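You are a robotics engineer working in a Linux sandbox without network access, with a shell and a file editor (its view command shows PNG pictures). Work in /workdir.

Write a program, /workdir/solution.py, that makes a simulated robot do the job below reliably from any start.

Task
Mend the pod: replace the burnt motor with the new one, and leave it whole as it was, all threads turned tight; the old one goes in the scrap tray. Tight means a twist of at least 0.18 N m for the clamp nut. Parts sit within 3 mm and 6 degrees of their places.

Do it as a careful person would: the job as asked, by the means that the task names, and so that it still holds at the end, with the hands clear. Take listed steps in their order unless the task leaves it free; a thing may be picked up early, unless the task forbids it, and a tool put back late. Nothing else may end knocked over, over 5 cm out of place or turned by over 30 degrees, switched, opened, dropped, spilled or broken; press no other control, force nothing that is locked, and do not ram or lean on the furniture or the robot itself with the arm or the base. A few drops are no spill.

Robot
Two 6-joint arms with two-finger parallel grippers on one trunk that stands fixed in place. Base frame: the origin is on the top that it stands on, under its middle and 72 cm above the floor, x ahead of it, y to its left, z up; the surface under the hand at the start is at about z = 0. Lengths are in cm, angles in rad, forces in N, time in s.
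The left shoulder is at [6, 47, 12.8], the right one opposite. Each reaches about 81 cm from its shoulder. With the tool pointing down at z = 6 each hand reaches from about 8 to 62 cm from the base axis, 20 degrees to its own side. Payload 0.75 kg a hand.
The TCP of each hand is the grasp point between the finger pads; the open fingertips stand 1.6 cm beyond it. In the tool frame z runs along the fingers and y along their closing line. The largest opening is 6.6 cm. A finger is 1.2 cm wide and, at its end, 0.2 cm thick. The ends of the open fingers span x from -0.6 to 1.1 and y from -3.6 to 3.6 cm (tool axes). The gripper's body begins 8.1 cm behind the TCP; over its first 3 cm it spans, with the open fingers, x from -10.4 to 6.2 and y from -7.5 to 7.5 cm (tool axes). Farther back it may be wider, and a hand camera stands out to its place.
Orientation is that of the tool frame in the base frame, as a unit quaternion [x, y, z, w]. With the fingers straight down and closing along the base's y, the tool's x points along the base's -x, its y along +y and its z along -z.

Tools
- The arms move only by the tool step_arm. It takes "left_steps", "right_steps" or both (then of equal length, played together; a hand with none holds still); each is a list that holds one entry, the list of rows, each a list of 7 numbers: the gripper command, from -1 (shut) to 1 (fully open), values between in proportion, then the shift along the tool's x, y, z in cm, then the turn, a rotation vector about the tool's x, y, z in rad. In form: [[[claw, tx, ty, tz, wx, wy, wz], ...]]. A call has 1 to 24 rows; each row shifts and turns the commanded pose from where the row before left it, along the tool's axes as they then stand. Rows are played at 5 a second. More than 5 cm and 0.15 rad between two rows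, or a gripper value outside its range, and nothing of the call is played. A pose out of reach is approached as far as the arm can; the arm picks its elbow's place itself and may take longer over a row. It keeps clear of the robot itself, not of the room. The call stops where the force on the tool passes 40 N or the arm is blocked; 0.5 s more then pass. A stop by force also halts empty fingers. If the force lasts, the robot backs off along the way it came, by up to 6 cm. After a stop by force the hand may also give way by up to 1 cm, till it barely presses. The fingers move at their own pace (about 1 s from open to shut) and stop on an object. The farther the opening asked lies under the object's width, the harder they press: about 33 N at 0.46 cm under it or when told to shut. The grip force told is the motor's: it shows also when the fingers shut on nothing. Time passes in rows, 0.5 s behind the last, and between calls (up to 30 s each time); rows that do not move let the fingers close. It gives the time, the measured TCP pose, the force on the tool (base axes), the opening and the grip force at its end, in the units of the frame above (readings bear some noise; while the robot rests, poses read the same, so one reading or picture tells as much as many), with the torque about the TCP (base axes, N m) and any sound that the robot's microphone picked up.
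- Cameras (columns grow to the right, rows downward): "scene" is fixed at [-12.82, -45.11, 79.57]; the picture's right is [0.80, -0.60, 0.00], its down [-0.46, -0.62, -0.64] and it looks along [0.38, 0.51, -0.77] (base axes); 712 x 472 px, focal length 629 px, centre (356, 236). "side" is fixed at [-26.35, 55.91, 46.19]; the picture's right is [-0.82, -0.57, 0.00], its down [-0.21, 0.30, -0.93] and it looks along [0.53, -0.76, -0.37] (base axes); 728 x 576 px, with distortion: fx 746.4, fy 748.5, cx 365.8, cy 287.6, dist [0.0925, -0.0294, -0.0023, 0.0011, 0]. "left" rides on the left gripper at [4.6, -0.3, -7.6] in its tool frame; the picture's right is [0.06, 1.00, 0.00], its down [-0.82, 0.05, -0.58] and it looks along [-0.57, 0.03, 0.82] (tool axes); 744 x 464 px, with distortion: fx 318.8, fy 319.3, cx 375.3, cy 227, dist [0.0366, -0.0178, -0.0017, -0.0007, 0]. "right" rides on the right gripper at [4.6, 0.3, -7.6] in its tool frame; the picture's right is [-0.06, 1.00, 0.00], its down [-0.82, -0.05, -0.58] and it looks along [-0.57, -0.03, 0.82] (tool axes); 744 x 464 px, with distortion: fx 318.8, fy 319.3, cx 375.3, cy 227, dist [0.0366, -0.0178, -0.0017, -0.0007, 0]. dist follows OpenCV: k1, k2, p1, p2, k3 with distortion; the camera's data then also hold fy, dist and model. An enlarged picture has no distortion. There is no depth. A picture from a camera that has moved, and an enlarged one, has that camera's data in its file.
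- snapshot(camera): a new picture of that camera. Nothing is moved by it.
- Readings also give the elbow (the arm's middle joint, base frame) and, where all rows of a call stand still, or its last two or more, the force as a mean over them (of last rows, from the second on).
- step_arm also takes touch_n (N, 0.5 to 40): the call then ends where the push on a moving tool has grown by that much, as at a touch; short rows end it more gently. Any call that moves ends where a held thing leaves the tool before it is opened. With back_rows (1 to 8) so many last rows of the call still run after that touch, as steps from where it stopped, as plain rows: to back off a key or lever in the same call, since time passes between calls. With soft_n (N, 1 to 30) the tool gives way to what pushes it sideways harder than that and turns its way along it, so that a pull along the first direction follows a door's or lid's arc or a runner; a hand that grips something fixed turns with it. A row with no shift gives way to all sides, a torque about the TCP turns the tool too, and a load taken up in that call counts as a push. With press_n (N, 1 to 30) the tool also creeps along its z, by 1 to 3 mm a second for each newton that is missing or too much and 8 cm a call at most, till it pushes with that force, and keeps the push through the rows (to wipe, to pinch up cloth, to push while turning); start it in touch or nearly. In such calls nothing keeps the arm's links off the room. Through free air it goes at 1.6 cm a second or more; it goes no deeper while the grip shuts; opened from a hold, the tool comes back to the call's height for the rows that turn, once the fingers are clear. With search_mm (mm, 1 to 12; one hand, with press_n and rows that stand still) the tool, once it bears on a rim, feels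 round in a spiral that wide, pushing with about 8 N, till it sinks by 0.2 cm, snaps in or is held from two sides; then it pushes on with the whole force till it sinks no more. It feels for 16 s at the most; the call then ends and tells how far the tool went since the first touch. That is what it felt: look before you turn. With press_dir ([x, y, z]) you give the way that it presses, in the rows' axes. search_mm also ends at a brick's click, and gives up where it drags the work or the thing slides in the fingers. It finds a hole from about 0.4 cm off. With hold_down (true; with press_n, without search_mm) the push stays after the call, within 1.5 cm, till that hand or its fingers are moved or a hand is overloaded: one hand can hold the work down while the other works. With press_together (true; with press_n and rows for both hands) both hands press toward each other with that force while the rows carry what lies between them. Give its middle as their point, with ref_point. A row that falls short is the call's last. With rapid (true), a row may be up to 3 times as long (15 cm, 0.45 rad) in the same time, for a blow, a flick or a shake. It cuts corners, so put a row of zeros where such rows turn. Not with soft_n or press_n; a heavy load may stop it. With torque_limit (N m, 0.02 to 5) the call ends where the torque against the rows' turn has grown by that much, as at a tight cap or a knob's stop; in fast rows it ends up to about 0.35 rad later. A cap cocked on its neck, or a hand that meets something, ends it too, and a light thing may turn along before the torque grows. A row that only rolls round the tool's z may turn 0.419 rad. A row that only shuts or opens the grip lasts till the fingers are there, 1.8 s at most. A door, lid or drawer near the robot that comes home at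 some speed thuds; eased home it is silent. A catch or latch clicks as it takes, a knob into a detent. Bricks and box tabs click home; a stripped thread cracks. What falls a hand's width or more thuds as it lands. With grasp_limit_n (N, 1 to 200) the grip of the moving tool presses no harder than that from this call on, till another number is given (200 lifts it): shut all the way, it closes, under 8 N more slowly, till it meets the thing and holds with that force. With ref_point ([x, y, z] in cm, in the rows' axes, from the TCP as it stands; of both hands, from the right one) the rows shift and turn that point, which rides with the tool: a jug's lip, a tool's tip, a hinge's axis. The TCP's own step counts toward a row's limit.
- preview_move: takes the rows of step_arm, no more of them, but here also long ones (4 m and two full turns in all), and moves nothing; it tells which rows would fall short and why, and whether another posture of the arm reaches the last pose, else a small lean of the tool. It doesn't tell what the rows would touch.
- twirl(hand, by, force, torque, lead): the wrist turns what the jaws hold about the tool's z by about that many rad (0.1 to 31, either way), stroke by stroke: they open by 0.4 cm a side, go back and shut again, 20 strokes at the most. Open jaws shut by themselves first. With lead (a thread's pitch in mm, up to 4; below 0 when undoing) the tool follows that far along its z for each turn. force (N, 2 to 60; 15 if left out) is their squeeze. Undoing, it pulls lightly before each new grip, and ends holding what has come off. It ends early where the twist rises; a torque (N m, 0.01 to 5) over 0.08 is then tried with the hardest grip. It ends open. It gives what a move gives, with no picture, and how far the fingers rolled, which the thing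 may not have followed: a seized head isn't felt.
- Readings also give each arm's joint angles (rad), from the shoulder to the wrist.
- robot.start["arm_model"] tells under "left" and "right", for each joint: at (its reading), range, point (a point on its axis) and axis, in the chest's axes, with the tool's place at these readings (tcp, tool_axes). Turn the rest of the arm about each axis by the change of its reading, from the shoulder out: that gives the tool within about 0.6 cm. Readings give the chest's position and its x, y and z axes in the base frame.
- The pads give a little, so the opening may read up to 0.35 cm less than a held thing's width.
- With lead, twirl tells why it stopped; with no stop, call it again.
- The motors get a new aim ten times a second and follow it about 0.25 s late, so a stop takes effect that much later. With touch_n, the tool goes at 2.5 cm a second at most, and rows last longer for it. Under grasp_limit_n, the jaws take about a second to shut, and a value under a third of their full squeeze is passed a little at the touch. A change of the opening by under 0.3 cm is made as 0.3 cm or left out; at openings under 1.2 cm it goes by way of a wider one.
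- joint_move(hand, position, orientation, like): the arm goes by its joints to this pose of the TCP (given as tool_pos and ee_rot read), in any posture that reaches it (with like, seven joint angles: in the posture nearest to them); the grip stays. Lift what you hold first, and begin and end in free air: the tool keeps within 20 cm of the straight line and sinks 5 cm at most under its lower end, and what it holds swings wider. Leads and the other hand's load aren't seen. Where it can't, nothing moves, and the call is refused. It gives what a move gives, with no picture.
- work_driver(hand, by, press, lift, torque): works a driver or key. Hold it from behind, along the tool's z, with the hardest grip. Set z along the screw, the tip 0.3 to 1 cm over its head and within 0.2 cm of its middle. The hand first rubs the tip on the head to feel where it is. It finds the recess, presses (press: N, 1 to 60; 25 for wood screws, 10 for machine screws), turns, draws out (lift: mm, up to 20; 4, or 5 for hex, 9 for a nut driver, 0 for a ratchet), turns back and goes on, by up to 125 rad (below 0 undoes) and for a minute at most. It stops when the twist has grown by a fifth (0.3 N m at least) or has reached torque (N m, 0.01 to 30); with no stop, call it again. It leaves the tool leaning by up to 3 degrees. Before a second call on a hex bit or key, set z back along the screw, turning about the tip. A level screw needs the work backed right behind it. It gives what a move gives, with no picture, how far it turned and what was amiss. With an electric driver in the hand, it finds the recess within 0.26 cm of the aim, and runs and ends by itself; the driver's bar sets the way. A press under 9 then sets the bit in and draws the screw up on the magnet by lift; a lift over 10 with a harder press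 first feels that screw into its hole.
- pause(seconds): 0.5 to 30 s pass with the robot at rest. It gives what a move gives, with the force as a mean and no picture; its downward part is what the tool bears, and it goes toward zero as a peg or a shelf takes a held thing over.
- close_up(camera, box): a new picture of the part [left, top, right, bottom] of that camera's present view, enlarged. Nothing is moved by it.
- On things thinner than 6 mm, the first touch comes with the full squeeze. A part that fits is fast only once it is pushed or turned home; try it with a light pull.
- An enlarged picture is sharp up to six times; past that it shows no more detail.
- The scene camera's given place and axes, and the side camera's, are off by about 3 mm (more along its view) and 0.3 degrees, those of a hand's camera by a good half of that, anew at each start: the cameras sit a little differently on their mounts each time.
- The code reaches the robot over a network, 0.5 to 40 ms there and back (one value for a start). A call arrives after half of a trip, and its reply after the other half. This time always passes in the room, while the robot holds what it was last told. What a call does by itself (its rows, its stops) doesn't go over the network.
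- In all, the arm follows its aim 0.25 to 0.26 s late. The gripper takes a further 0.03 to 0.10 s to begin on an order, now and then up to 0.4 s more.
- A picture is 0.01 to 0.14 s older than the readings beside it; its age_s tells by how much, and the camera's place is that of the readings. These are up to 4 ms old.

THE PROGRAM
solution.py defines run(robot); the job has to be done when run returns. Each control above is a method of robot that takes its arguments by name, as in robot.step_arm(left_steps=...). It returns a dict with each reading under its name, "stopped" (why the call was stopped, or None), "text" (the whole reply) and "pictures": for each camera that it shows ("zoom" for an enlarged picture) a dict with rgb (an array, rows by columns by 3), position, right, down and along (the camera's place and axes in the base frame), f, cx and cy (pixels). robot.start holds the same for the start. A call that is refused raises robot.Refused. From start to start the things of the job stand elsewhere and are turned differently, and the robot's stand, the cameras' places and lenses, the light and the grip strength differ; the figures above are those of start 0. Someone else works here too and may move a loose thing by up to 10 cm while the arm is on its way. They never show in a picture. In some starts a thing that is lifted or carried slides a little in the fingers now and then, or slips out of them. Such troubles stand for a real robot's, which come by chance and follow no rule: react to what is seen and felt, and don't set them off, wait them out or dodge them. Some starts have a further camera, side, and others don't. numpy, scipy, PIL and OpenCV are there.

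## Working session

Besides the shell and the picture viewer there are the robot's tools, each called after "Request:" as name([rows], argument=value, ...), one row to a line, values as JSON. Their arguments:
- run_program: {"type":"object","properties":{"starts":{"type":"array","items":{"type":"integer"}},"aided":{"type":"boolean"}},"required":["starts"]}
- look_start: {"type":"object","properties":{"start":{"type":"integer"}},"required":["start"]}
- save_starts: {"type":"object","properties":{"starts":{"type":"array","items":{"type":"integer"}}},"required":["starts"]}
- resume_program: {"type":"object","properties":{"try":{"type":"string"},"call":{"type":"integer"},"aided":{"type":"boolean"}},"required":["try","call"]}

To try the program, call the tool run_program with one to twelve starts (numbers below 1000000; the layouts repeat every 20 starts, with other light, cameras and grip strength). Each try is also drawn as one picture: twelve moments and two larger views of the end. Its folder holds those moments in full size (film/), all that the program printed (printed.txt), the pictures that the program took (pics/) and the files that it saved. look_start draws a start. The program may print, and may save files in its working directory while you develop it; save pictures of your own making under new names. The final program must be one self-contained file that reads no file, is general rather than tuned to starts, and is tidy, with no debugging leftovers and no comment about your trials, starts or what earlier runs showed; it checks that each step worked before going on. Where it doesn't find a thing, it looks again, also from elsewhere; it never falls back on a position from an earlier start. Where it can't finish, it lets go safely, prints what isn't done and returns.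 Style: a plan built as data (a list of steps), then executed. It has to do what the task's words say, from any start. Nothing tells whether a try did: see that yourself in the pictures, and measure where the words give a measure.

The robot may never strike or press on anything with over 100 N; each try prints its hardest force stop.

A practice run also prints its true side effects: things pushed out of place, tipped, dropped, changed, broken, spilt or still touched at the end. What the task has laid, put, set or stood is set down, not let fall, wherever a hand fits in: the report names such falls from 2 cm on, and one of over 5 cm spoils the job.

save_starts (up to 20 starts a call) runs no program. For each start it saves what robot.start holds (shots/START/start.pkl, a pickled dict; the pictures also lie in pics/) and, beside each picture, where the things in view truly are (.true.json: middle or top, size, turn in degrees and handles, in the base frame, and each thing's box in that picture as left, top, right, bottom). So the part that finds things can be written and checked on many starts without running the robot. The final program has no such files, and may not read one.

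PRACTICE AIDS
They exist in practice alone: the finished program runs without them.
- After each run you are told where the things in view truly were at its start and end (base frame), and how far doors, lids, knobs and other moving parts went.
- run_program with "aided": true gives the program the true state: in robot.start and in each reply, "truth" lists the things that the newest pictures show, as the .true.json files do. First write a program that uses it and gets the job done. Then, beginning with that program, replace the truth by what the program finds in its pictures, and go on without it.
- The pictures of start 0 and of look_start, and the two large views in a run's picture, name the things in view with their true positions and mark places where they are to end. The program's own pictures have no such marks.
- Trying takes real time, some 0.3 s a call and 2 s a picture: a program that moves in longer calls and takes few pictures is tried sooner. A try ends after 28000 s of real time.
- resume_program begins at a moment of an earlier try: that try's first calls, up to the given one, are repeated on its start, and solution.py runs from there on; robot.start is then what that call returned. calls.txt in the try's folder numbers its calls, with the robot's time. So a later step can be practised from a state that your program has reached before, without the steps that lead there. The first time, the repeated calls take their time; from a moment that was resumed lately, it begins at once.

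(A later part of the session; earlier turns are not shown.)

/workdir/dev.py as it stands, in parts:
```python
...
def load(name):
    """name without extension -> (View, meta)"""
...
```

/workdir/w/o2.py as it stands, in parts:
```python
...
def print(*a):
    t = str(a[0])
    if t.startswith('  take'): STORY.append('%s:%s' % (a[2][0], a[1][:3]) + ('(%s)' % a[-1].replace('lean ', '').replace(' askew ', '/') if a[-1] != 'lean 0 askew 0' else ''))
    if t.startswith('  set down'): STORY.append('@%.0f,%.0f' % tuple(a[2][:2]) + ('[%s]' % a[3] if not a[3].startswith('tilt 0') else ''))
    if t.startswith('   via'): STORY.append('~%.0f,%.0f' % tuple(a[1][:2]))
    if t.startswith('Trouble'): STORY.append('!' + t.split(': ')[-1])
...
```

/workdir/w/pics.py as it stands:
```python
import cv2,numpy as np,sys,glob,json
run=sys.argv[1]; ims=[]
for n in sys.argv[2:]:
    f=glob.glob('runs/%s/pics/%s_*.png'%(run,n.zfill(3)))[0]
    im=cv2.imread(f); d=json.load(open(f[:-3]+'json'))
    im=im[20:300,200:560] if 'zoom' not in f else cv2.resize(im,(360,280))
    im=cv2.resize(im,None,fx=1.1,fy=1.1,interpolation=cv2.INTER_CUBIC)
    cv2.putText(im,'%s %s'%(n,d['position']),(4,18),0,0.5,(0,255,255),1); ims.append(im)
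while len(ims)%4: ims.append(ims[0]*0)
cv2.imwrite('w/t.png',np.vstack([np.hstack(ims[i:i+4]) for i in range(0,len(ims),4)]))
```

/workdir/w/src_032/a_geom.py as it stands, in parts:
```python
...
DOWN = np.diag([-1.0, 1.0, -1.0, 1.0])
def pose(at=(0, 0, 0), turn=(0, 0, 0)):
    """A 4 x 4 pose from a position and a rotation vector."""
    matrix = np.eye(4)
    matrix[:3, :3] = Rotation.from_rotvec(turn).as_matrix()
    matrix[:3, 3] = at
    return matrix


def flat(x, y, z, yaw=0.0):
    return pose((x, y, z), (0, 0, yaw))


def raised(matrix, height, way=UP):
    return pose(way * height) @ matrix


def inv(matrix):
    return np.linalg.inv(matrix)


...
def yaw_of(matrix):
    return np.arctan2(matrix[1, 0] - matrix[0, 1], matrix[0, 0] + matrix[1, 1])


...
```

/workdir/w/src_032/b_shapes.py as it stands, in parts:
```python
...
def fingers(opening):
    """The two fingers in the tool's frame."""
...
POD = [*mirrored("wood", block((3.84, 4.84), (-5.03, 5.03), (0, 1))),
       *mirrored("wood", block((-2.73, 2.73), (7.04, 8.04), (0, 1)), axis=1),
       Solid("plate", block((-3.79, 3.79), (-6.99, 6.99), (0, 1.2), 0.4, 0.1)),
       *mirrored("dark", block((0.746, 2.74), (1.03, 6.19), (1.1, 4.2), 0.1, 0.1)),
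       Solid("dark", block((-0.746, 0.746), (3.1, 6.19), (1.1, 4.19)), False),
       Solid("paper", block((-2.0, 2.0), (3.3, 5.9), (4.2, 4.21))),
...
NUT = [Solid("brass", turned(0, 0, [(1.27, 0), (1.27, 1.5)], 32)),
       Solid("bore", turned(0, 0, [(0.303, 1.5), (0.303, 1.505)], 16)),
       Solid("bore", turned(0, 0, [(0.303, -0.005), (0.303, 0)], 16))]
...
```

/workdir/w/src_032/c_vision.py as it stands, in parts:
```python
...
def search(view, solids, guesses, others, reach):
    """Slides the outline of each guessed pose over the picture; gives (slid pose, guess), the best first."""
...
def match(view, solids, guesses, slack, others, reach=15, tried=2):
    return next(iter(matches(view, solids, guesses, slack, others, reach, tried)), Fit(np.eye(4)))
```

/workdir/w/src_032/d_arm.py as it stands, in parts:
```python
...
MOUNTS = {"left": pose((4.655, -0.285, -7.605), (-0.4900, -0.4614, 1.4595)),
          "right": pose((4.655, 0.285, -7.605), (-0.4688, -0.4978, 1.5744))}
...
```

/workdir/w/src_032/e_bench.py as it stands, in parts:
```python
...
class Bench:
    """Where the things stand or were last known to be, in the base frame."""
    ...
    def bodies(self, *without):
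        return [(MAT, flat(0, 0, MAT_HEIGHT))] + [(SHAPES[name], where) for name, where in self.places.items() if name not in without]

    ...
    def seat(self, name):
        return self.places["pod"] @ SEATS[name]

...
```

View /workdir/w/t.png

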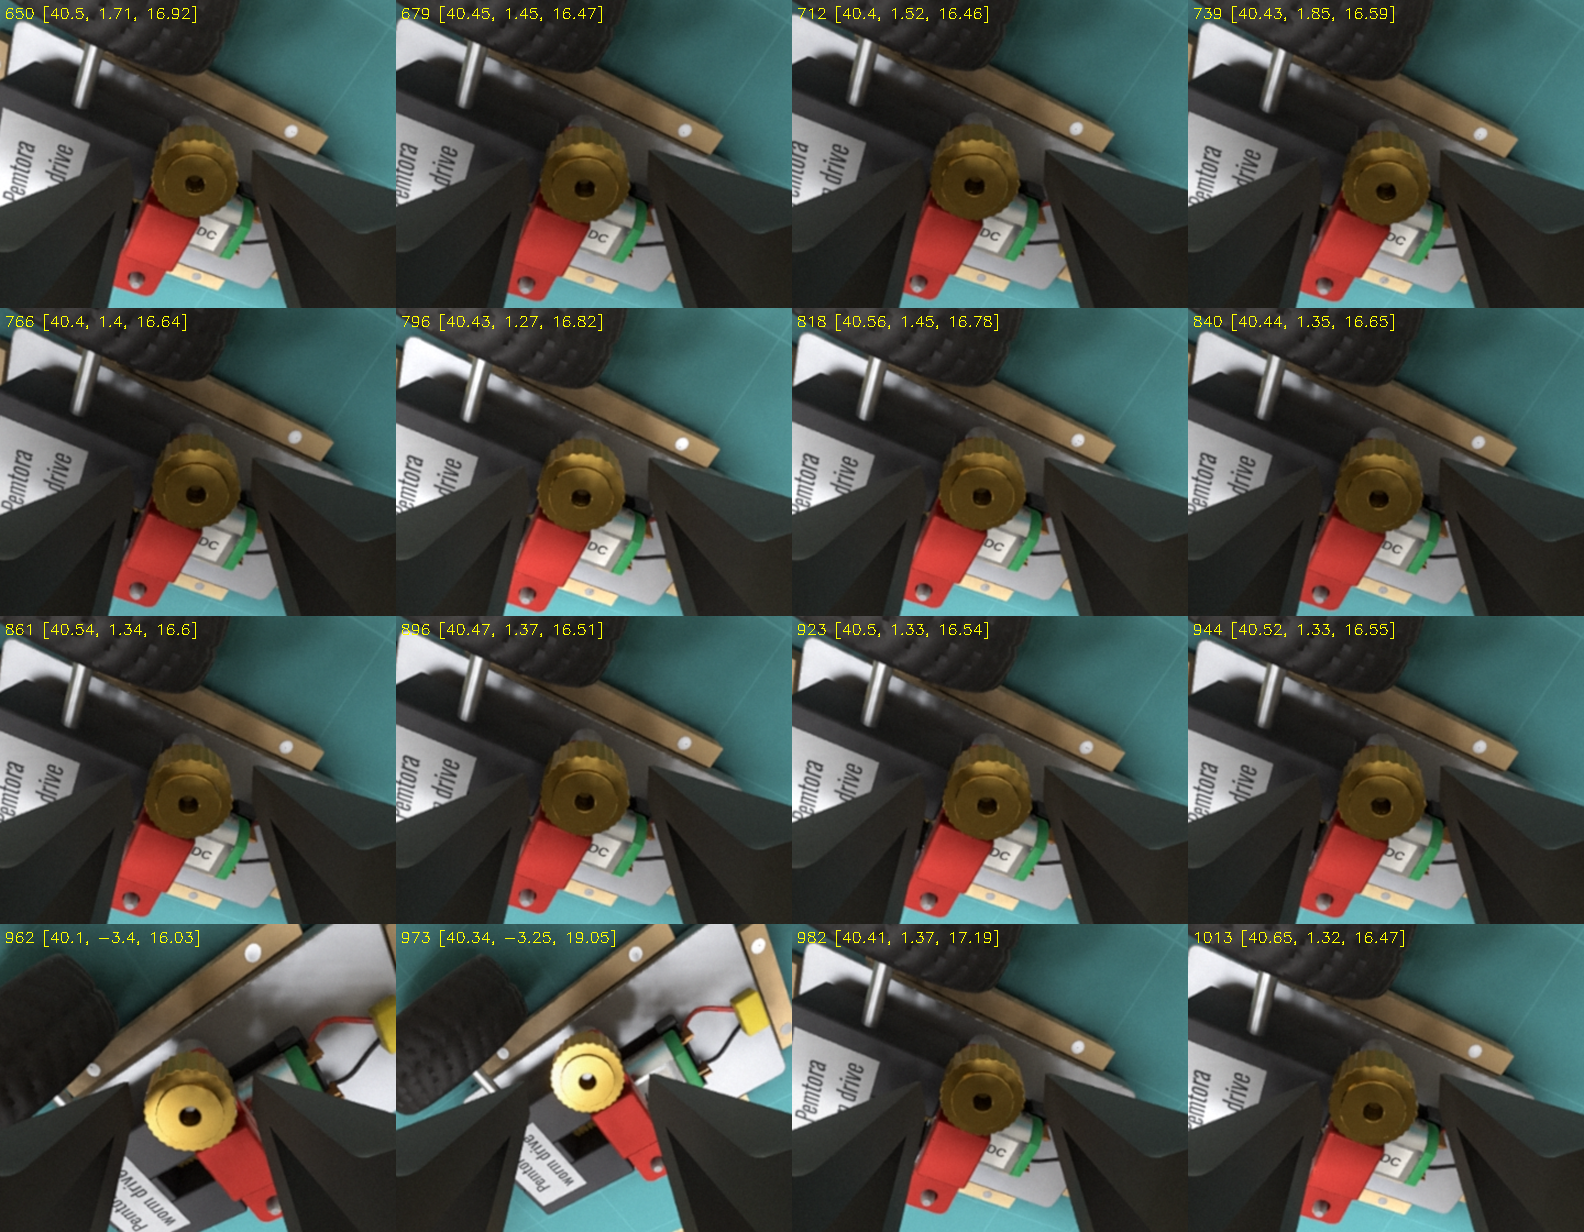

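```bash
cd /workdir && cat > w/nh.py <<'E'
exec(open('/workdir/dev.py').read())
import sys
run=sys.argv[1]; lo,hi=int(sys.argv[2]),int(sys.argv[3])
pod=flat(33.7,-1,2.0)
b=Bench(); b.places={'pod':pod}
for n in ('nut','clamp','new motor'): b.places[n]=b.seat(n)
fs=sorted(glob.glob('runs/%s/pics/*_right.png'%run),key=lambda f:int(f.split('/')[-1].split('_')[0]))
err=np.eye(4)
for f in fs:
    n=int(f.split('/')[-1].split('_')[0])
    if not lo<=n<=hi: continue
    v,_=load(f[:-4]); told=v.pose.copy(); v.pose=err@v.pose
    v.foreground=[(fingers(3.44),inv(MOUNTS['right']))]
    gs=[pod@flat(0,0,z,y) for z in (-0.7,0,0.7) for y in (-0.07,0,0.07)]
    fit=match(v,POD,gs,(0.7,0.7,0.7,.03,.03,.03),b.bodies('pod'),48,3)
    v.pose=pod@inv(fit.where)@v.pose
    if fit.share>0.6: err=v.pose@inv(told)
    nut=match(v,NUT,[raised(b.seat('nut'),h) for h in (0,.3,.6)],(0.1,0.1,0.3,.02,.02,.03),b.bodies('nut'),9,3)
    tool=v.pose@inv(MOUNTS['right'])
    print(n,'pod %.2f %d'%(fit.share,fit.count),'nut %.2f %d'%(nut.share,nut.count),np.round(nut.where[:3,3]-b.seat('nut')[:3,3],2),'tcp',np.round(tool[:3,3]-b.seat('nut')[:3,3],2),'yaw %.2f'%yaw_of(tool@DOWN),'lean',np.round(tool[:2,2],3))
E
OMP_NUM_THREADS=1 python3 w/nh.py 033_start317 450 1400
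```

```text
452 pod 0.75 187 nut 0.51 36 [ 0.03  0.07 -0.1 ] tcp [ 0.3  -0.57  2.01] yaw -1.23 lean [-0.112  0.316]
454 pod 0.77 198 nut 0.41 31 [ 0.02  0.05 -0.19] tcp [ 0.66 -0.71  1.9 ] yaw -1.23 lean [-0.118  0.3  ]
464 pod 0.87 273 nut 0.82 42 [ 0.01  0.06 -0.11] tcp [0.07 0.01 6.51] yaw 0.28 lean [ 0.013 -0.002]
467 pod 0.84 270 nut 0.45 23 [0.07 0.06 0.02] tcp [-0.1   0.15  6.55] yaw 2.39 lean [ 0.004 -0.002]
473 pod 0.84 276 nut 0.76 38 [ 0.02  0.05 -0.22] tcp [0.17 0.1  7.12] yaw -1.81 lean [-0.004  0.001]
476 pod 0.83 297 nut 0.80 39 [ 0.01  0.05 -0.24] tcp [0.01 0.09 5.4 ] yaw -1.82 lean [0.009 0.004]
484 pod 0.72 234 nut 0.83 49 [-0.    0.05 -0.22] tcp [0.17 0.09 3.97] yaw -2.44 lean [0.012 0.011]
501 pod 0.75 257 nut 0.87 48 [-0.   -0.   -0.16] tcp [ 0.31 -0.01  5.05] yaw -2.45 lean [ 0.008 -0.001]
505 pod 0.71 219 nut 0.82 51 [-0.02 -0.01 -0.13] tcp [0.09 0.14 3.2 ] yaw -2.44 lean [-0.003 -0.004]
518 pod 0.81 287 nut 0.80 45 [-0.02  0.1  -0.03] tcp [0.1  0.06 5.  ] yaw -2.45 lean [ 0.003 -0.003]
525 pod 0.71 232 nut 0.84 52 [-0.05  0.09 -0.13] tcp [0.13 0.09 3.6 ] yaw -2.44 lean [0.003 0.004]
541 pod 0.81 246 nut 0.84 54 [ 0.02  0.05 -0.1 ] tcp [0.16 0.06 2.92] yaw -2.45 lean [ 0.002 -0.003]
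567 pod 0.79 247 nut 0.77 50 [-0.   -0.03 -0.14] tcp [0.18 0.26 2.67] yaw -2.45 lean [0.007 0.007]
590 pod 0.82 255 nut 0.88 58 [-0.02  0.04 -0.17] tcp [ 0.   -0.02  2.66] yaw -2.46 lean [0.007 0.002]
610 pod 0.82 254 nut 0.84 56 [ 0.04  0.06 -0.05] tcp [0.22 0.1  2.44] yaw -2.46 lean [ 0.003 -0.003]
623 pod 0.81 252 nut 0.81 51 [ 0.01  0.01 -0.15] tcp [0.17 0.16 2.8 ] yaw -2.45 lean [ 0.003 -0.012]
636 pod 0.83 250 nut 0.73 47 [0.02 0.02 0.18] tcp [ 0.18 -0.04  2.87] yaw -2.45 lean [ 0.002 -0.003]
650 pod 0.80 207 nut 0.83 54 [-0.    0.02 -0.09] tcp [0.22 0.17 3.05] yaw -2.64 lean [-0.002  0.002]
679 pod 0.82 205 nut 0.78 51 [-0.03 -0.04 -0.04] tcp [ 0.17 -0.08  2.63] yaw -2.65 lean [-0.002  0.   ]
712 pod 0.82 210 nut 0.86 59 [-0.01  0.04  0.01] tcp [ 0.17 -0.16  2.65] yaw -2.64 lean [-0.001 -0.017]
739 pod 0.77 185 nut 0.85 55 [-0.04  0.02 -0.04] tcp [0.2  0.32 2.75] yaw -2.64 lean [ 0.002 -0.015]
766 pod 0.78 200 nut 0.82 54 [-0.01  0.01  0.04] tcp [0.08 0.15 2.76] yaw -2.65 lean [-0.005  0.009]
796 pod 0.78 201 nut 0.81 54 [-0.01  0.09  0.05] tcp [0.32 0.01 2.85] yaw -2.65 lean [0.02 0.01]
818 pod 0.78 197 nut 0.85 55 [ 0.01 -0.    0.02] tcp [0.29 0.06 2.89] yaw -2.65 lean [ 0.006 -0.006]
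840 pod 0.79 192 nut 0.83 55 [-0.06  0.02 -0.05] tcp [0.21 0.09 2.72] yaw -2.64 lean [0.007 0.009]
861 pod 0.80 200 nut 0.82 54 [0.01 0.   0.03] tcp [ 0.25 -0.    2.76] yaw -2.65 lean [ 0.002 -0.007]
896 pod 0.78 205 nut 0.82 55 [-0.04  0.05  0.02] tcp [0.09 0.01 2.71] yaw -2.64 lean [-0.006 -0.012]
923 pod 0.80 192 nut 0.82 54 [-0.05  0.02 -0.05] tcp [0.13 0.17 2.66] yaw -2.65 lean [-0.003  0.006]
944 pod 0.80 190 nut 0.81 54 [-0.01  0.03  0.07] tcp [0.16 0.15 2.69] yaw -2.66 lean [-0.    -0.001]
962 pod 0.79 205 nut 0.68 45 [-0.07 -0.01 -0.14] tcp [-0.   -0.11  2.27] yaw 2.60 lean [-0.007  0.019]
973 pod 0.75 222 nut 0.49 27 [-0.01 -0.03  0.12] tcp [ 0.23 -0.21  5.24] yaw 2.60 lean [ 0.001 -0.008]
982 pod 0.79 211 nut 0.82 53 [-0.02  0.07  0.14] tcp [0.11 0.1  3.32] yaw -2.65 lean [ 0.003 -0.011]
1013 pod 0.80 198 nut 0.84 56 [-0.04  0.12 -0.04] tcp [0.2  0.01 2.66] yaw -2.66 lean [-0.011 -0.017]
1034 pod 0.79 186 nut 0.81 54 [-0.05  0.06 -0.03] tcp [0.12 0.24 2.67] yaw -2.66 lean [-0.009  0.003]
1057 pod 0.79 185 nut 0.79 52 [-0.03  0.04 -0.01] tcp [0.21 0.18 2.72] yaw -2.65 lean [-0.013 -0.001]
1081 pod 0.80 197 nut 0.85 57 [-0.02  0.04 -0.14] tcp [ 0.23 -0.02  2.71] yaw -2.65 lean [-0.001 -0.004]
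1106 pod 0.78 198 nut 0.82 56 [0.01 0.02 0.01] tcp [-0.01  0.13  2.71] yaw -2.65 lean [0.013 0.006]
1137 pod 0.79 185 nut 0.85 57 [-0.04  0.1  -0.04] tcp [0.16 0.05 2.59] yaw -2.65 lean [0.003 0.01 ]
1167 pod 0.77 194 nut 0.82 55 [-0.06  0.09 -0.  ] tcp [0.11 0.13 2.58] yaw -2.65 lean [-0.002 -0.006]
1194 pod 0.79 207 nut 0.82 54 [-0.03  0.04  0.02] tcp [0.16 0.04 2.92] yaw -2.65 lean [-0.004 -0.003]
1215 pod 0.80 179 nut 0.80 53 [-0.06  0.05 -0.03] tcp [0.27 0.21 2.69] yaw -2.65 lean [-0.002 -0.003]
1235 pod 0.74 185 nut 0.78 51 [-0.07  0.05 -0.09] tcp [0.22 0.05 2.8 ] yaw -2.65 lean [ 0.002 -0.005]
1261 pod 0.76 189 nut 0.81 56 [-0.08  0.05 -0.09] tcp [0.03 0.02 2.25] yaw -2.65 lean [-0.018 -0.009]
1286 pod 0.76 196 nut 0.68 46 [ 0.01 -0.05  0.1 ] tcp [-0.03 -0.03  2.39] yaw 2.63 lean [-0.025 -0.003]
1298 pod 0.77 232 nut 0.56 30 [ 0.01 -0.05  0.12] tcp [ 0.24 -0.17  5.74] yaw 2.63 lean [0.003 0.006]
1308 pod 0.76 195 nut 0.81 51 [-0.05  0.03 -0.07] tcp [0.08 0.17 3.32] yaw -2.65 lean [-0.002 -0.018]
1328 pod 0.75 180 nut 0.77 51 [-0.02  0.05  0.  ] tcp [0.22 0.27 2.83] yaw -2.65 lean [-0.005  0.001]
1354 pod 0.74 178 nut 0.85 56 [-0.03  0.03 -0.08] tcp [0.15 0.01 2.77] yaw -2.66 lean [-0.001  0.008]
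1381 pod 0.77 185 nut 0.85 57 [-0.03  0.05 -0.15] tcp [0.18 0.06 2.54] yaw -2.66 lean [-0.003 -0.001]
```

```bash
cd /workdir && python3 w/pics.py 033_start317 031 051 097 104 118 131 135 139 373 382 387 391 396 404 434 438
```

```text
(no output)
```

View /workdir/w/t.png

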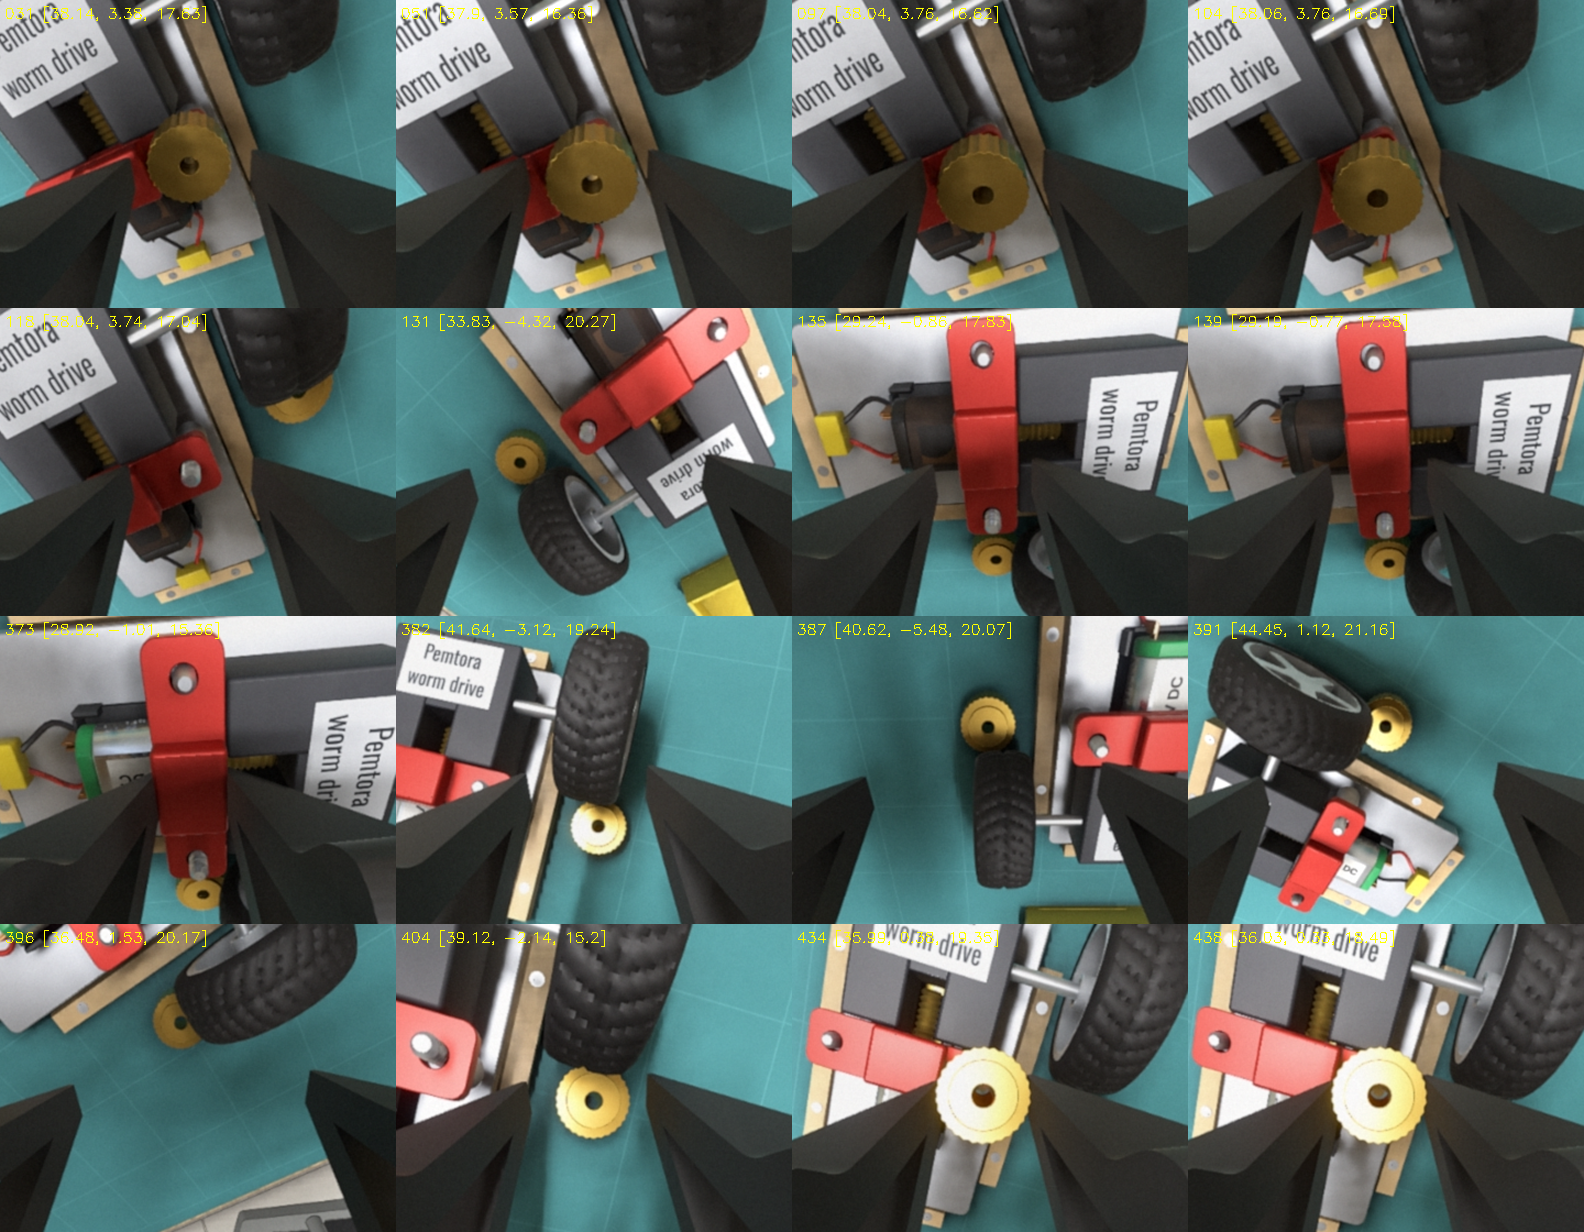

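```bash
cd /workdir && sed -i "s/for n in ('nut','clamp','new motor')/for n in ('nut','clamp','new motor' if lo>300 else 'burnt motor')/" w/nh.py && OMP_NUM_THREADS=1 python3 w/nh.py 033_start317 20 118; sed -n 75,98p runs/033_start317/calls.txt | tr '\n' ';'; echo; grep -l "nut.*tilt 1[0-9][0-9]" runs/*/log.txt runs/*/printed.txt 2>/dev/null; grep -h "nut" runs/034_start317/log.txt | head -40 | cut -c1-220; cat w/flip.py w/drop.py
```

```text
20 pod 0.93 167 nut 0.88 53 [-0.04 -0.01  0.05] tcp [-0.01 -0.    4.1 ] yaw 0.98 lean [ 0.006 -0.01 ]
31 pod 0.85 284 nut 0.88 52 [-0.03 -0.04 -0.11] tcp [ 0.11 -0.04  3.78] yaw -1.95 lean [-0.009  0.006]
51 pod 0.87 292 nut 0.84 53 [-0.02 -0.06 -0.03] tcp [-0.09  0.02  2.59] yaw -1.94 lean [-0.006 -0.002]
63 pod 0.85 291 nut 0.87 53 [-0.04 -0.05  0.07] tcp [0.11 0.15 2.96] yaw -1.94 lean [0.002 0.001]
73 pod 0.86 288 nut 0.85 51 [-0.02 -0.04  0.17] tcp [0.01 0.27 3.09] yaw -1.94 lean [-0.005  0.006]
90 pod 0.84 288 nut 0.83 50 [-0.02 -0.04  0.28] tcp [0.11 0.18 2.79] yaw -1.95 lean [ 0.012 -0.   ]
97 pod 0.85 288 nut 0.87 52 [-0.01 -0.05  0.35] tcp [0.12 0.18 2.82] yaw -1.95 lean [ 0.011 -0.001]
104 pod 0.86 294 nut 0.92 54 [-0.02 -0.05  0.44] tcp [0.18 0.24 2.88] yaw -1.95 lean [ 0.013 -0.001]
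118 pod 0.85 295 nut 0.09 5 [ 0.01 -0.04  0.75] tcp [0.11 0.2  3.24] yaw -1.94 lean [ 0.011 -0.001]
75 101.8 s snapshot;76 103.4 s step_arm;77 108.0 s step_arm;78 109.1 s step_arm;79 113.8 s step_arm;80 113.8 s snapshot;81 115.5 s step_arm;82 120.0 s step_arm;83 121.4 s step_arm;84 126.0 s step_arm;85 126.0 s snapshot;86 127.2 s step_arm;87 128.4 s step_arm;88 129.3 s step_arm;89 130.4 s step_arm;90 131.5 s step_arm;91 132.8 s step_arm;92 134.1 s step_arm;93 135.7 s step_arm;94 140.3 s step_arm;95 141.4 s step_arm;96 145.9 s step_arm;97 145.9 s snapshot;98 147.3 s step_arm;
== step 1 unscrew the clamp nut (call 15, 11 s, real 15 s)
   sight nut 0.93/55 moved [-0.04 -0.04 -0.11] [-0.28  0.12  0.04] in pod [ 2.76 -0.04  4.09] [-0.28  0.12  0.04] | true [2.8 0.  4.9] yaw 0.0 tilt 0
   sight nut 0.84/51 moved [-0.03 -0.04  0.04] [-0.2   0.04 -0.09] in pod [ 2.77 -0.04  4.13] [-0.2   0.04 -0.09] | true [2.8 0.  5. ] yaw -28.0 tilt 0
   sight nut 0.89/54 moved [-0.03 -0.04  0.1 ] [-0.23  0.15  0.09] in pod [ 2.77 -0.04  4.23] [-0.23  0.15  0.09] | true [2.8 0.  5.1] yaw -60.0 tilt 0
   sight nut 0.88/52 moved [-0.03 -0.05  0.07] [-0.21  0.04  0.03] in pod [ 2.77 -0.05  4.29] [-0.21  0.04  0.03] | true [2.8 0.  5.2] yaw -87.0 tilt 0
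   sight nut 0.86/51 moved [-0.02 -0.04  0.14] [-0.24  0.14 -0.  ] in pod [ 2.78 -0.04  4.44] [-0.24  0.14 -0.  ] | true [2.8 0.  5.3] yaw 245.0 tilt 0
   sight nut 0.93/55 moved [-0.02 -0.03  0.11] [-0.36  0.09  0.06] in pod [ 2.78 -0.03  4.55] [-0.36  0.09  0.06] | true [2.8 0.  5.4] yaw 216.0 tilt 0
   sight nut 0.83/50 moved [-0.01 -0.01  0.12] [-0.22  0.19 -0.04] in pod [ 2.79 -0.01  4.67] [-0.22  0.19 -0.04] | true [2.8 0.  5.5] yaw 187.0 tilt 0
   sight nut 0.86/49 moved [-0.04 -0.01  0.04] [-0.17  0.07  0.01] in pod [ 2.76 -0.01  4.71] [-0.17  0.07  0.01] | true [2.8 0.1 5.5] yaw 188.0 tilt 0
   sight nut 0.87/47 moved [ 0.01 -0.04  0.08] [-0.32  0.62 -0.05] in pod [2.82 0.04 5.69] [-0.13  0.58  0.68] | true [2.9 0.1 6.6] yaw 161.0 tilt 0
   sight nut 0.91/59 moved [0.01 0.   0.03] [ 0.64 -0.1  -0.11] in pod [2.9  0.22 6.39] [   1.37    0.49 -164.93] | true [2.9 0.2 7.2] yaw -5.0 tilt 1
== step 2 put the clamp nut aside (call 112, 163 s, real 103 s)
  set down nut [  3.06 -13.88   0.  ] tilt 0 lean 1
   sight nut 0.99/69 moved [ 0.05  0.06 -0.1 ] [ 0.96 -1.06 -0.68] in pod [  3.34 -13.76   1.65] [   2.83    1.94 -165.79] | true [  3.2 -13.8   2.6] yaw -5.0 tilt 0
   sight nut 0.99/83 moved [-0.05 -0.03  0.05] [ 0.68 -0.39 -3.42] in pod [  3.03 -13.9   -0.12] [   0.71    0.91 -167.68] | true [  3.  -13.8   0.8] yaw -3.0 tilt 0
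== step 7 screw the clamp nut on (call 411, 500 s, real 281 s)
  take nut right width 2.54 cost 0.50 lean 20 askew 20
   sight nut 0.85/53 moved [ 0.11 -0.07  0.12] [-0.05 -0.   -3.71] in pod [  3.14 -13.97   0.12] [  -0.     -0.07 -171.39] | true [  3.  -13.8   0.8] yaw -3.0 tilt 0
   sight nut 0.73/49 moved [-0.01  0.02  0.01] [-0.07 -0.05  1.52] in pod [  3.13 -13.95   0.13] [   0.06   -0.1  -169.86] | true [  3.  -13.8   0.8] yaw -3.0 tilt 0
  set down nut [  3.06 -13.88   0.  ] tilt 0 lean 20
   sight nut 0.64/54 moved [ 0.05  0.03 -0.01] [-0.29 -0.17 -0.1 ] in pod [  3.07 -13.86   1.13] [  -0.28   -0.53 -169.65] | true [  2.9 -13.8   1.8] yaw -3.0 tilt 1
   sight nut 0.53/45 moved [-0.03  0.01  0.02] [ 0.1   0.02 -4.22] in pod [  3.1  -13.75   0.14] [  -0.01    0.16 -173.16] | true [  3.  -13.7   0.8] yaw -3.0 tilt 0
  take nut right width 2.54 cost 0.50 lean 20 askew 20
   sight nut 0.77/49 moved [ 0.06 -0.08 -0.08] [-0.03 -0.06 -0.67] in pod [  3.16 -13.84  -0.07] [   0.09   -0.06 -173.84] | true [  3.  -13.7   0.8] yaw -3.0 tilt 0
   sight nut 0.73/49 moved [-0.    0.02  0.  ] [-0.07 -0.08 -1.95] in pod [  3.16 -13.82  -0.07] [   0.12   -0.12 -175.78] | true [  3.  -13.7   0.8] yaw -3.0 tilt 0
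Trouble: screw the clamp nut on: the nut left the fingers
   SLIP nut [  6.47 -10.61   1.26]
   spot nut right p499 ['1.00/44', '0.18/4', '0.00/0', '0.00/0']
   LOCATE nut [  3.46 -13.14   0.  ] yaw 0 tilt 0 true [  3.5 -13.2   0.8] yaw 0.0 tilt 0
  take nut right width 2.54 cost 0.50 lean 20 askew 20
   sight nut 0.79/63 moved [ 0.04 -0.08 -0.03] [-0.35 -0.29  0.05] in pod [  3.5  -13.22  -0.03] [-0.35 -0.29  0.09] | true [  3.5 -13.2   0.8] yaw 0.0 tilt 0
   sight nut 0.78/59 moved [ 0.03 -0.01 -0.01] [-0.38 -0.2  -0.11] in pod [  3.52 -13.23  -0.04] [-0.38 -0.2  -0.02] | true [  3.5 -13.2   0.8] yaw 0.0 tilt 0
   sight nut 0.79/54 moved [ 0.05 -0.02  0.02] [ 0.15 -0.51  0.41] in pod [ 2.97 -0.15  6.37] [-0.12  0.02  0.1 ] | true [ 2.9 -0.2  7.2] yaw 1.0 tilt 0
   sight nut 0.75/52 moved [ 0.02  0.03 -0.02] [ 0.21 -0.32 -0.04] in pod [2.68 0.05 6.64] [ 0.71  0.07 -0.11] | true [ 2.6 -0.1  7.5] yaw 1.0 tilt 1
   sight nut 0.76/53 moved [ 0.    0.01 -0.01] [-0.14  0.09 -0.12] in pod [ 2.81 -0.02  6.69] [ 0.38 -0.21 -0.38] | true [ 2.8 -0.1  7.5] yaw 1.0 tilt 0
   sight nut 0.80/53 moved [-0.   -0.02  0.01] [-0.06 -0.14  0.67] in pod [2.78 0.01 5.86] [-0.64  0.24  0.53] | true [ 2.7 -0.1  6.7] yaw 1.0 tilt 1
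   sight nut 0.94/49 moved [-0.02 -0.01  0.02] [ 0.56 -0.01 -0.09] in pod [2.8  0.04 4.74] [-0.22  0.43  0.57] | true [2.8 0.  5.5] yaw 1.0 tilt 0
   sight nut 0.98/63 moved [-0.02 -0.03  0.04] [-0.09  0.09  0.  ] in pod [ 2.78 -0.03  4.79] [-0.09  0.09 -0.02] | true [2.8 0.  5.5] yaw 1.0 tilt 0
   sight nut 0.88/50 moved [-0.01  0.04 -0.06] [-0.12  0.07 -0.07] in pod [2.79 0.04 4.73] [-0.12  0.07 -0.07] | true [2.8 0.  5.5] yaw 1.0 tilt 0
   sight nut 0.84/51 moved [-0.01  0.05 -0.1 ] [-0.2  -0.01 -0.02] in pod [2.79 0.05 4.63] [-0.2  -0.01 -0.02] | true [2.8 0.  5.5] yaw 33.0 tilt 0

# ---- test harness: the new motor and the clamp are first turned upside down
_label, _fit, _state = rolled_to_label, Job.fit, {}
def _flip_motor(self, name):
    global rolled_to_label
    rolled_to_label = lambda view, where: _label(view, where) @ TWINS['new motor']
    self.missing.add(name); self.recover()
    for _ in range(5):
        if tilt_of(self.places[name]) < 0.3: break
        self.lay_aside(self.take(name))
    rolled_to_label = _label
    self.missing.add(name); self.recover()
def _flip_clamp(self, name):
    keep = GRIPS[name]
    GRIPS[name] = [Grip(pinch((a, 0, 0.3), 0, 0, l, 0), 2.0, 0) for a in (2.2, -2.2) for l in (40, -40)]
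    try: arm = self.take(name)
    finally: GRIPS[name] = keep
    tool = inv(arm.load); sense = np.sign(tool[0, 2])
    best = None
    for s in (1, -1):
        rest = resting(name, pose(turn=(0, s * 1.65, 0)))
        for yaw in np.arange(0, 6.28, 0.3):
            spot = flat(*self.places[name][:2, 3], 0, yaw) @ rest
            if lean_of(spot @ tool) < 1.1 and arm.reaches(spot @ tool) and self.bench.obstacles(name).clearance(hand(3), raised(spot @ tool, 0.6)) > 0.3: best = spot
    if best is None: return self.lay_aside(arm)
    self.set_down(arm, best)
def _fit2(self, name):
    if name not in _state:
        _state[name] = 1
        (_flip_motor if name == 'new motor' else _flip_clamp)(self, name)
        print('FLIPPED', name, self.robot.true(name), 'believed tilt %.0f' % np.degrees(tilt_of(self.places[name])))
    _fit(self, name)
PLAN = [(t, _fit2 if s is _fit else s, *r) for t, s, *r in PLAN]

# ---- test harness: the fingers open at random while a part is carried
_play = Arm.play
_drop = dict(rng=None, left=4, due=None, last=None)
def _dropping_play(self, rows, **options):
    d = _drop
    if d['rng'] is None: d['rng'] = np.random.default_rng(int(abs(self.robot.start['pictures']['scene']['position'][0]) * 1e4) + SEED)
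    if not self.held or not d['left']:
        d['last'] = None
        return _play(self, rows, **options)
    if d['last'] != self.held:
        d['last'] = self.held
        d['due'] = int(d['rng'].uniform(6, 62)) if d['rng'].random() < CHANCE.get(self.held, 0) else 10 ** 6
    if d['due'] >= len(rows):
        d['due'] -= len(rows)
        return _play(self, rows, **options)
    k, d['left'] = d['due'], d['left'] - 1
    if k and _play(self, rows[:k], **options): return True
    name, claw, self.held = self.held, self.claw, None
    print('DROP %s at %s' % (name, (inv(JOB.places['pod']) @ self.pose @ self.load)[:3, 3].round(1)))
    self.claw = float(2 * (self.opening + 1.0) / FULL_OPENING - 1)
    _play(self, (list(rows[k:k + 2]) + [np.zeros(6)] * 3)[:4])
    self.claw = claw
    _play(self, [np.zeros(6)] * 6)
    self.aim, self.held, d['last'] = self.joints, name, None
    if self.opening < 1.0: raise Trouble(f"the {name} left the fingers")
    raise Trouble('regripped')
Arm.play = _dropping_play
_init = Job.__init__
def _keep(self, robot):
    global JOB
    JOB = self; _init(self, robot)
Job.__init__ = _keep
SEED = 0
CHANCE = {'nut': 0.4, 'clamp': 0.5, 'burnt motor': 0.6, 'new motor': 0.6}
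```

```bash
cd /workdir && cat > w/un.py <<'E'
import glob,re,sys
for d in sorted(sum((glob.glob('runs/%s_*'%r) for r in sys.argv[2:]),[])):
    try: L=open(d+'/log.txt').read()
    except: continue
    m=re.search(r'== step %s .*?(== step|\Z)'%sys.argv[1],L,re.S)
    if not m: continue
    out=[]
    for l in m.group(0).split('\n'):
        k=re.search(r'sight nut .*in pod \[\s*(\S+)\s+(\S+)\s+(\S+?)\s*\].*true \[\s*(\S+)\s+(\S+)\s+(\S+?)\s*\] yaw (\S+)',l)
        if k and abs(float(k.group(1))-2.8)<0.6 and float(k.group(3))<6: out.append('%.2f/%d'%(float(k.group(3))-4.2,(float(k.group(7))+180)%360-180))
        if l.startswith('Trouble'): out.append('T')
    print(d[5:],' '.join(out))
E
python3 w/un.py 1 031 032 034; echo; python3 w/un.py 7 032
```

```text
031_start220 -0.10/0 -0.02/-29 0.09/-56 0.18/-85 0.32/-115 0.45/-143 0.56/-172 1.31/159
031_start221 -0.13/0 -0.02/-29 0.06/-58 0.14/-86 0.27/-114 0.35/-143 0.44/-171 0.42/162 0.50/134 1.14/107
031_start222 -0.12/0 -0.06/-28 0.06/-57 0.20/-86 0.25/-115 0.37/-142 0.47/-171 0.53/159 1.13/131
031_start231 -0.13/0 -0.05/-28 0.02/-58 0.16/-86 0.25/-114 0.37/-145 0.48/-172 0.56/159 1.23/131
031_start234 -0.01/0 0.06/-28 0.13/-58 0.27/-88 0.32/-114 0.44/-143 0.58/-180 1.16/152
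031_start236 -0.13/0 -0.04/-28 0.05/-57 0.16/-83 0.29/-111 0.39/-140 0.48/-170 0.55/162 1.10/135
031_start237 -0.10/0 -0.03/-28 0.04/-59 0.17/-86 0.29/-114 0.40/-144 0.49/-173 0.53/168 1.10/140
031_start245 0.04/0 0.09/-28 0.16/-58 0.27/-86 0.35/-114 0.43/-143 0.55/-175 1.10/159 1.75/-7
031_start246 0.03/0 0.10/-29 0.21/-59 0.29/-87 0.36/-115 0.43/-145 0.56/-175 1.10/158
031_start248 -0.11/0 -0.06/-28 0.06/-56 0.16/-84 0.37/-114 0.41/-142 0.51/-167 0.59/163 1.06/134
031_start254 0.01/0 0.08/-29 0.17/-58 0.25/-88 0.36/-115 0.46/-144 0.54/-173 1.16/160
031_start258 -0.11/0 -0.03/-28 0.03/-60 0.14/-89 0.25/-118 0.39/-149 0.47/-175 0.52/158 1.17/128
032_start237 -0.13/0 -0.01/-28 0.09/-58 0.23/-86 0.31/-113 0.39/-143 0.49/-176 0.58/155 1.21/125
032_start258 -0.12/0 -0.05/-27 0.05/-56 0.17/-84 0.26/-113 0.38/-142 0.48/-172 0.55/160 1.17/132
032_start260 -0.11/0 -0.05/-27 0.03/-56 0.16/-84 0.28/-113 0.41/-141 0.53/-169 0.56/163 1.37/132
032_start261 -0.11/0 -0.02/-31 0.07/-60 0.16/-88 0.31/-116 0.41/-144 0.49/-174 0.53/158 1.28/131
032_start265 0.03/0 0.05/-29 0.17/-60 0.25/-88 0.35/-118 0.44/-149 0.55/-177 1.16/155
032_start266 0.02/0 0.09/-30 0.17/-60 0.26/-88 0.33/-116 0.42/-146 0.51/-175 0.61/157 1.16/130
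032_start271 -0.13/0 -0.07/-30 0.08/-57 0.17/-86 0.21/-114 0.35/-145 0.45/-170 0.46/164 1.23/138
032_start274 -0.01/0 0.08/-26 0.16/-54 0.27/-83 0.37/-112 0.48/-140 0.59/-168 1.20/163
032_start277 -0.13/0 -0.04/-29 0.06/-60 0.19/-85 0.30/-113 0.40/-141 0.45/-171 0.52/161 1.15/133
032_start281 -0.11/0 -0.01/-28 0.08/-57 0.23/-86 0.33/-114 0.44/-149 0.53/-176 1.15/156
032_start283 -0.14/0 -0.07/-27 0.00/-55 0.13/-84 0.28/-112 0.44/-142 0.52/-170 1.16/161
032_start286 0.02/0 0.06/-30 0.17/-59 0.27/-87 0.32/-115 0.44/-145 0.55/-175 1.14/157
034_start300 -0.11/0 -0.07/-27 0.03/-56 0.17/-85 0.31/-114 0.41/-143 0.54/-169 0.60/163 1.32/133
034_start311 -0.13/0 -0.06/-29 0.02/-57 0.15/-85 0.27/-114 0.36/-143 0.46/-171 0.51/161 1.14/133
034_start317 -0.11/0 -0.07/-28 0.03/-60 0.09/-87 0.24/-115 0.35/-144 0.47/-173 0.51/-172 1.49/161

032_start237 -4.23/-42 -4.32/-42 1.60/-42 1.74/-41 0.59/-41 0.60/-41 0.56/-41 0.45/-10 0.31/17 0.19/46 0.18/79 0.11/105 0.05/133
032_start258 -4.23/-33 -4.23/-33 1.69/-33 0.59/-34 0.62/-34 0.53/-34 0.42/-7 0.36/22 0.23/55 0.11/82 0.02/111 0.07/140
032_start260 1.67/-36 1.70/-37 0.52/-37 0.57/-37 0.55/-37 0.45/1 0.43/29 0.31/62 0.19/93 0.06/121 -0.02/150
032_start261 1.75/-34 0.57/-33 0.60/-33 0.62/-33 0.51/-8 0.40/22 0.32/54 0.22/82 0.06/112 -0.03/142
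032_start265 1.67/-13 1.71/-12 0.59/-12 0.60/-12 0.63/-12 0.56/15 0.49/45 0.37/77 0.25/105 0.18/134 0.04/164
032_start266 1.71/-32 0.56/-32 0.59/-32 0.64/-32 0.52/-9 0.45/21 0.33/54 0.19/81 0.11/109 0.00/138
032_start271 1.60/-27 1.59/-27 1.68/-26 0.57/-26 0.62/-26 0.47/-26 0.42/2 0.35/31 0.25/62 0.19/90 0.05/118 0.03/147
032_start274 1.71/-8 0.53/-9 0.54/-9 0.63/-9 0.56/21 0.47/51 0.36/81 0.26/112 0.19/142 0.12/169
032_start277 -4.34/-33 -4.29/-33 1.75/-31 0.55/-32 0.58/-32 0.51/-32 0.42/-3 0.42/27 0.31/55 0.20/83 0.14/113 0.10/143 -0.03/173
032_start281 1.60/-11 0.53/-12 0.56/-12 0.58/-12 0.53/15 0.43/44 0.31/80 0.25/109 0.12/146 0.04/173
032_start283 T 1.72/-13 1.78/-14 0.59/-13 0.65/-13 0.55/-13 0.50/17 0.43/50 0.27/80 0.23/114 0.09/141 0.00/169
032_start286 1.69/-5 0.67/-5 0.62/-5 0.67/-5 0.51/33 0.41/60 0.37/90 0.24/122 0.16/150 0.02/179
```

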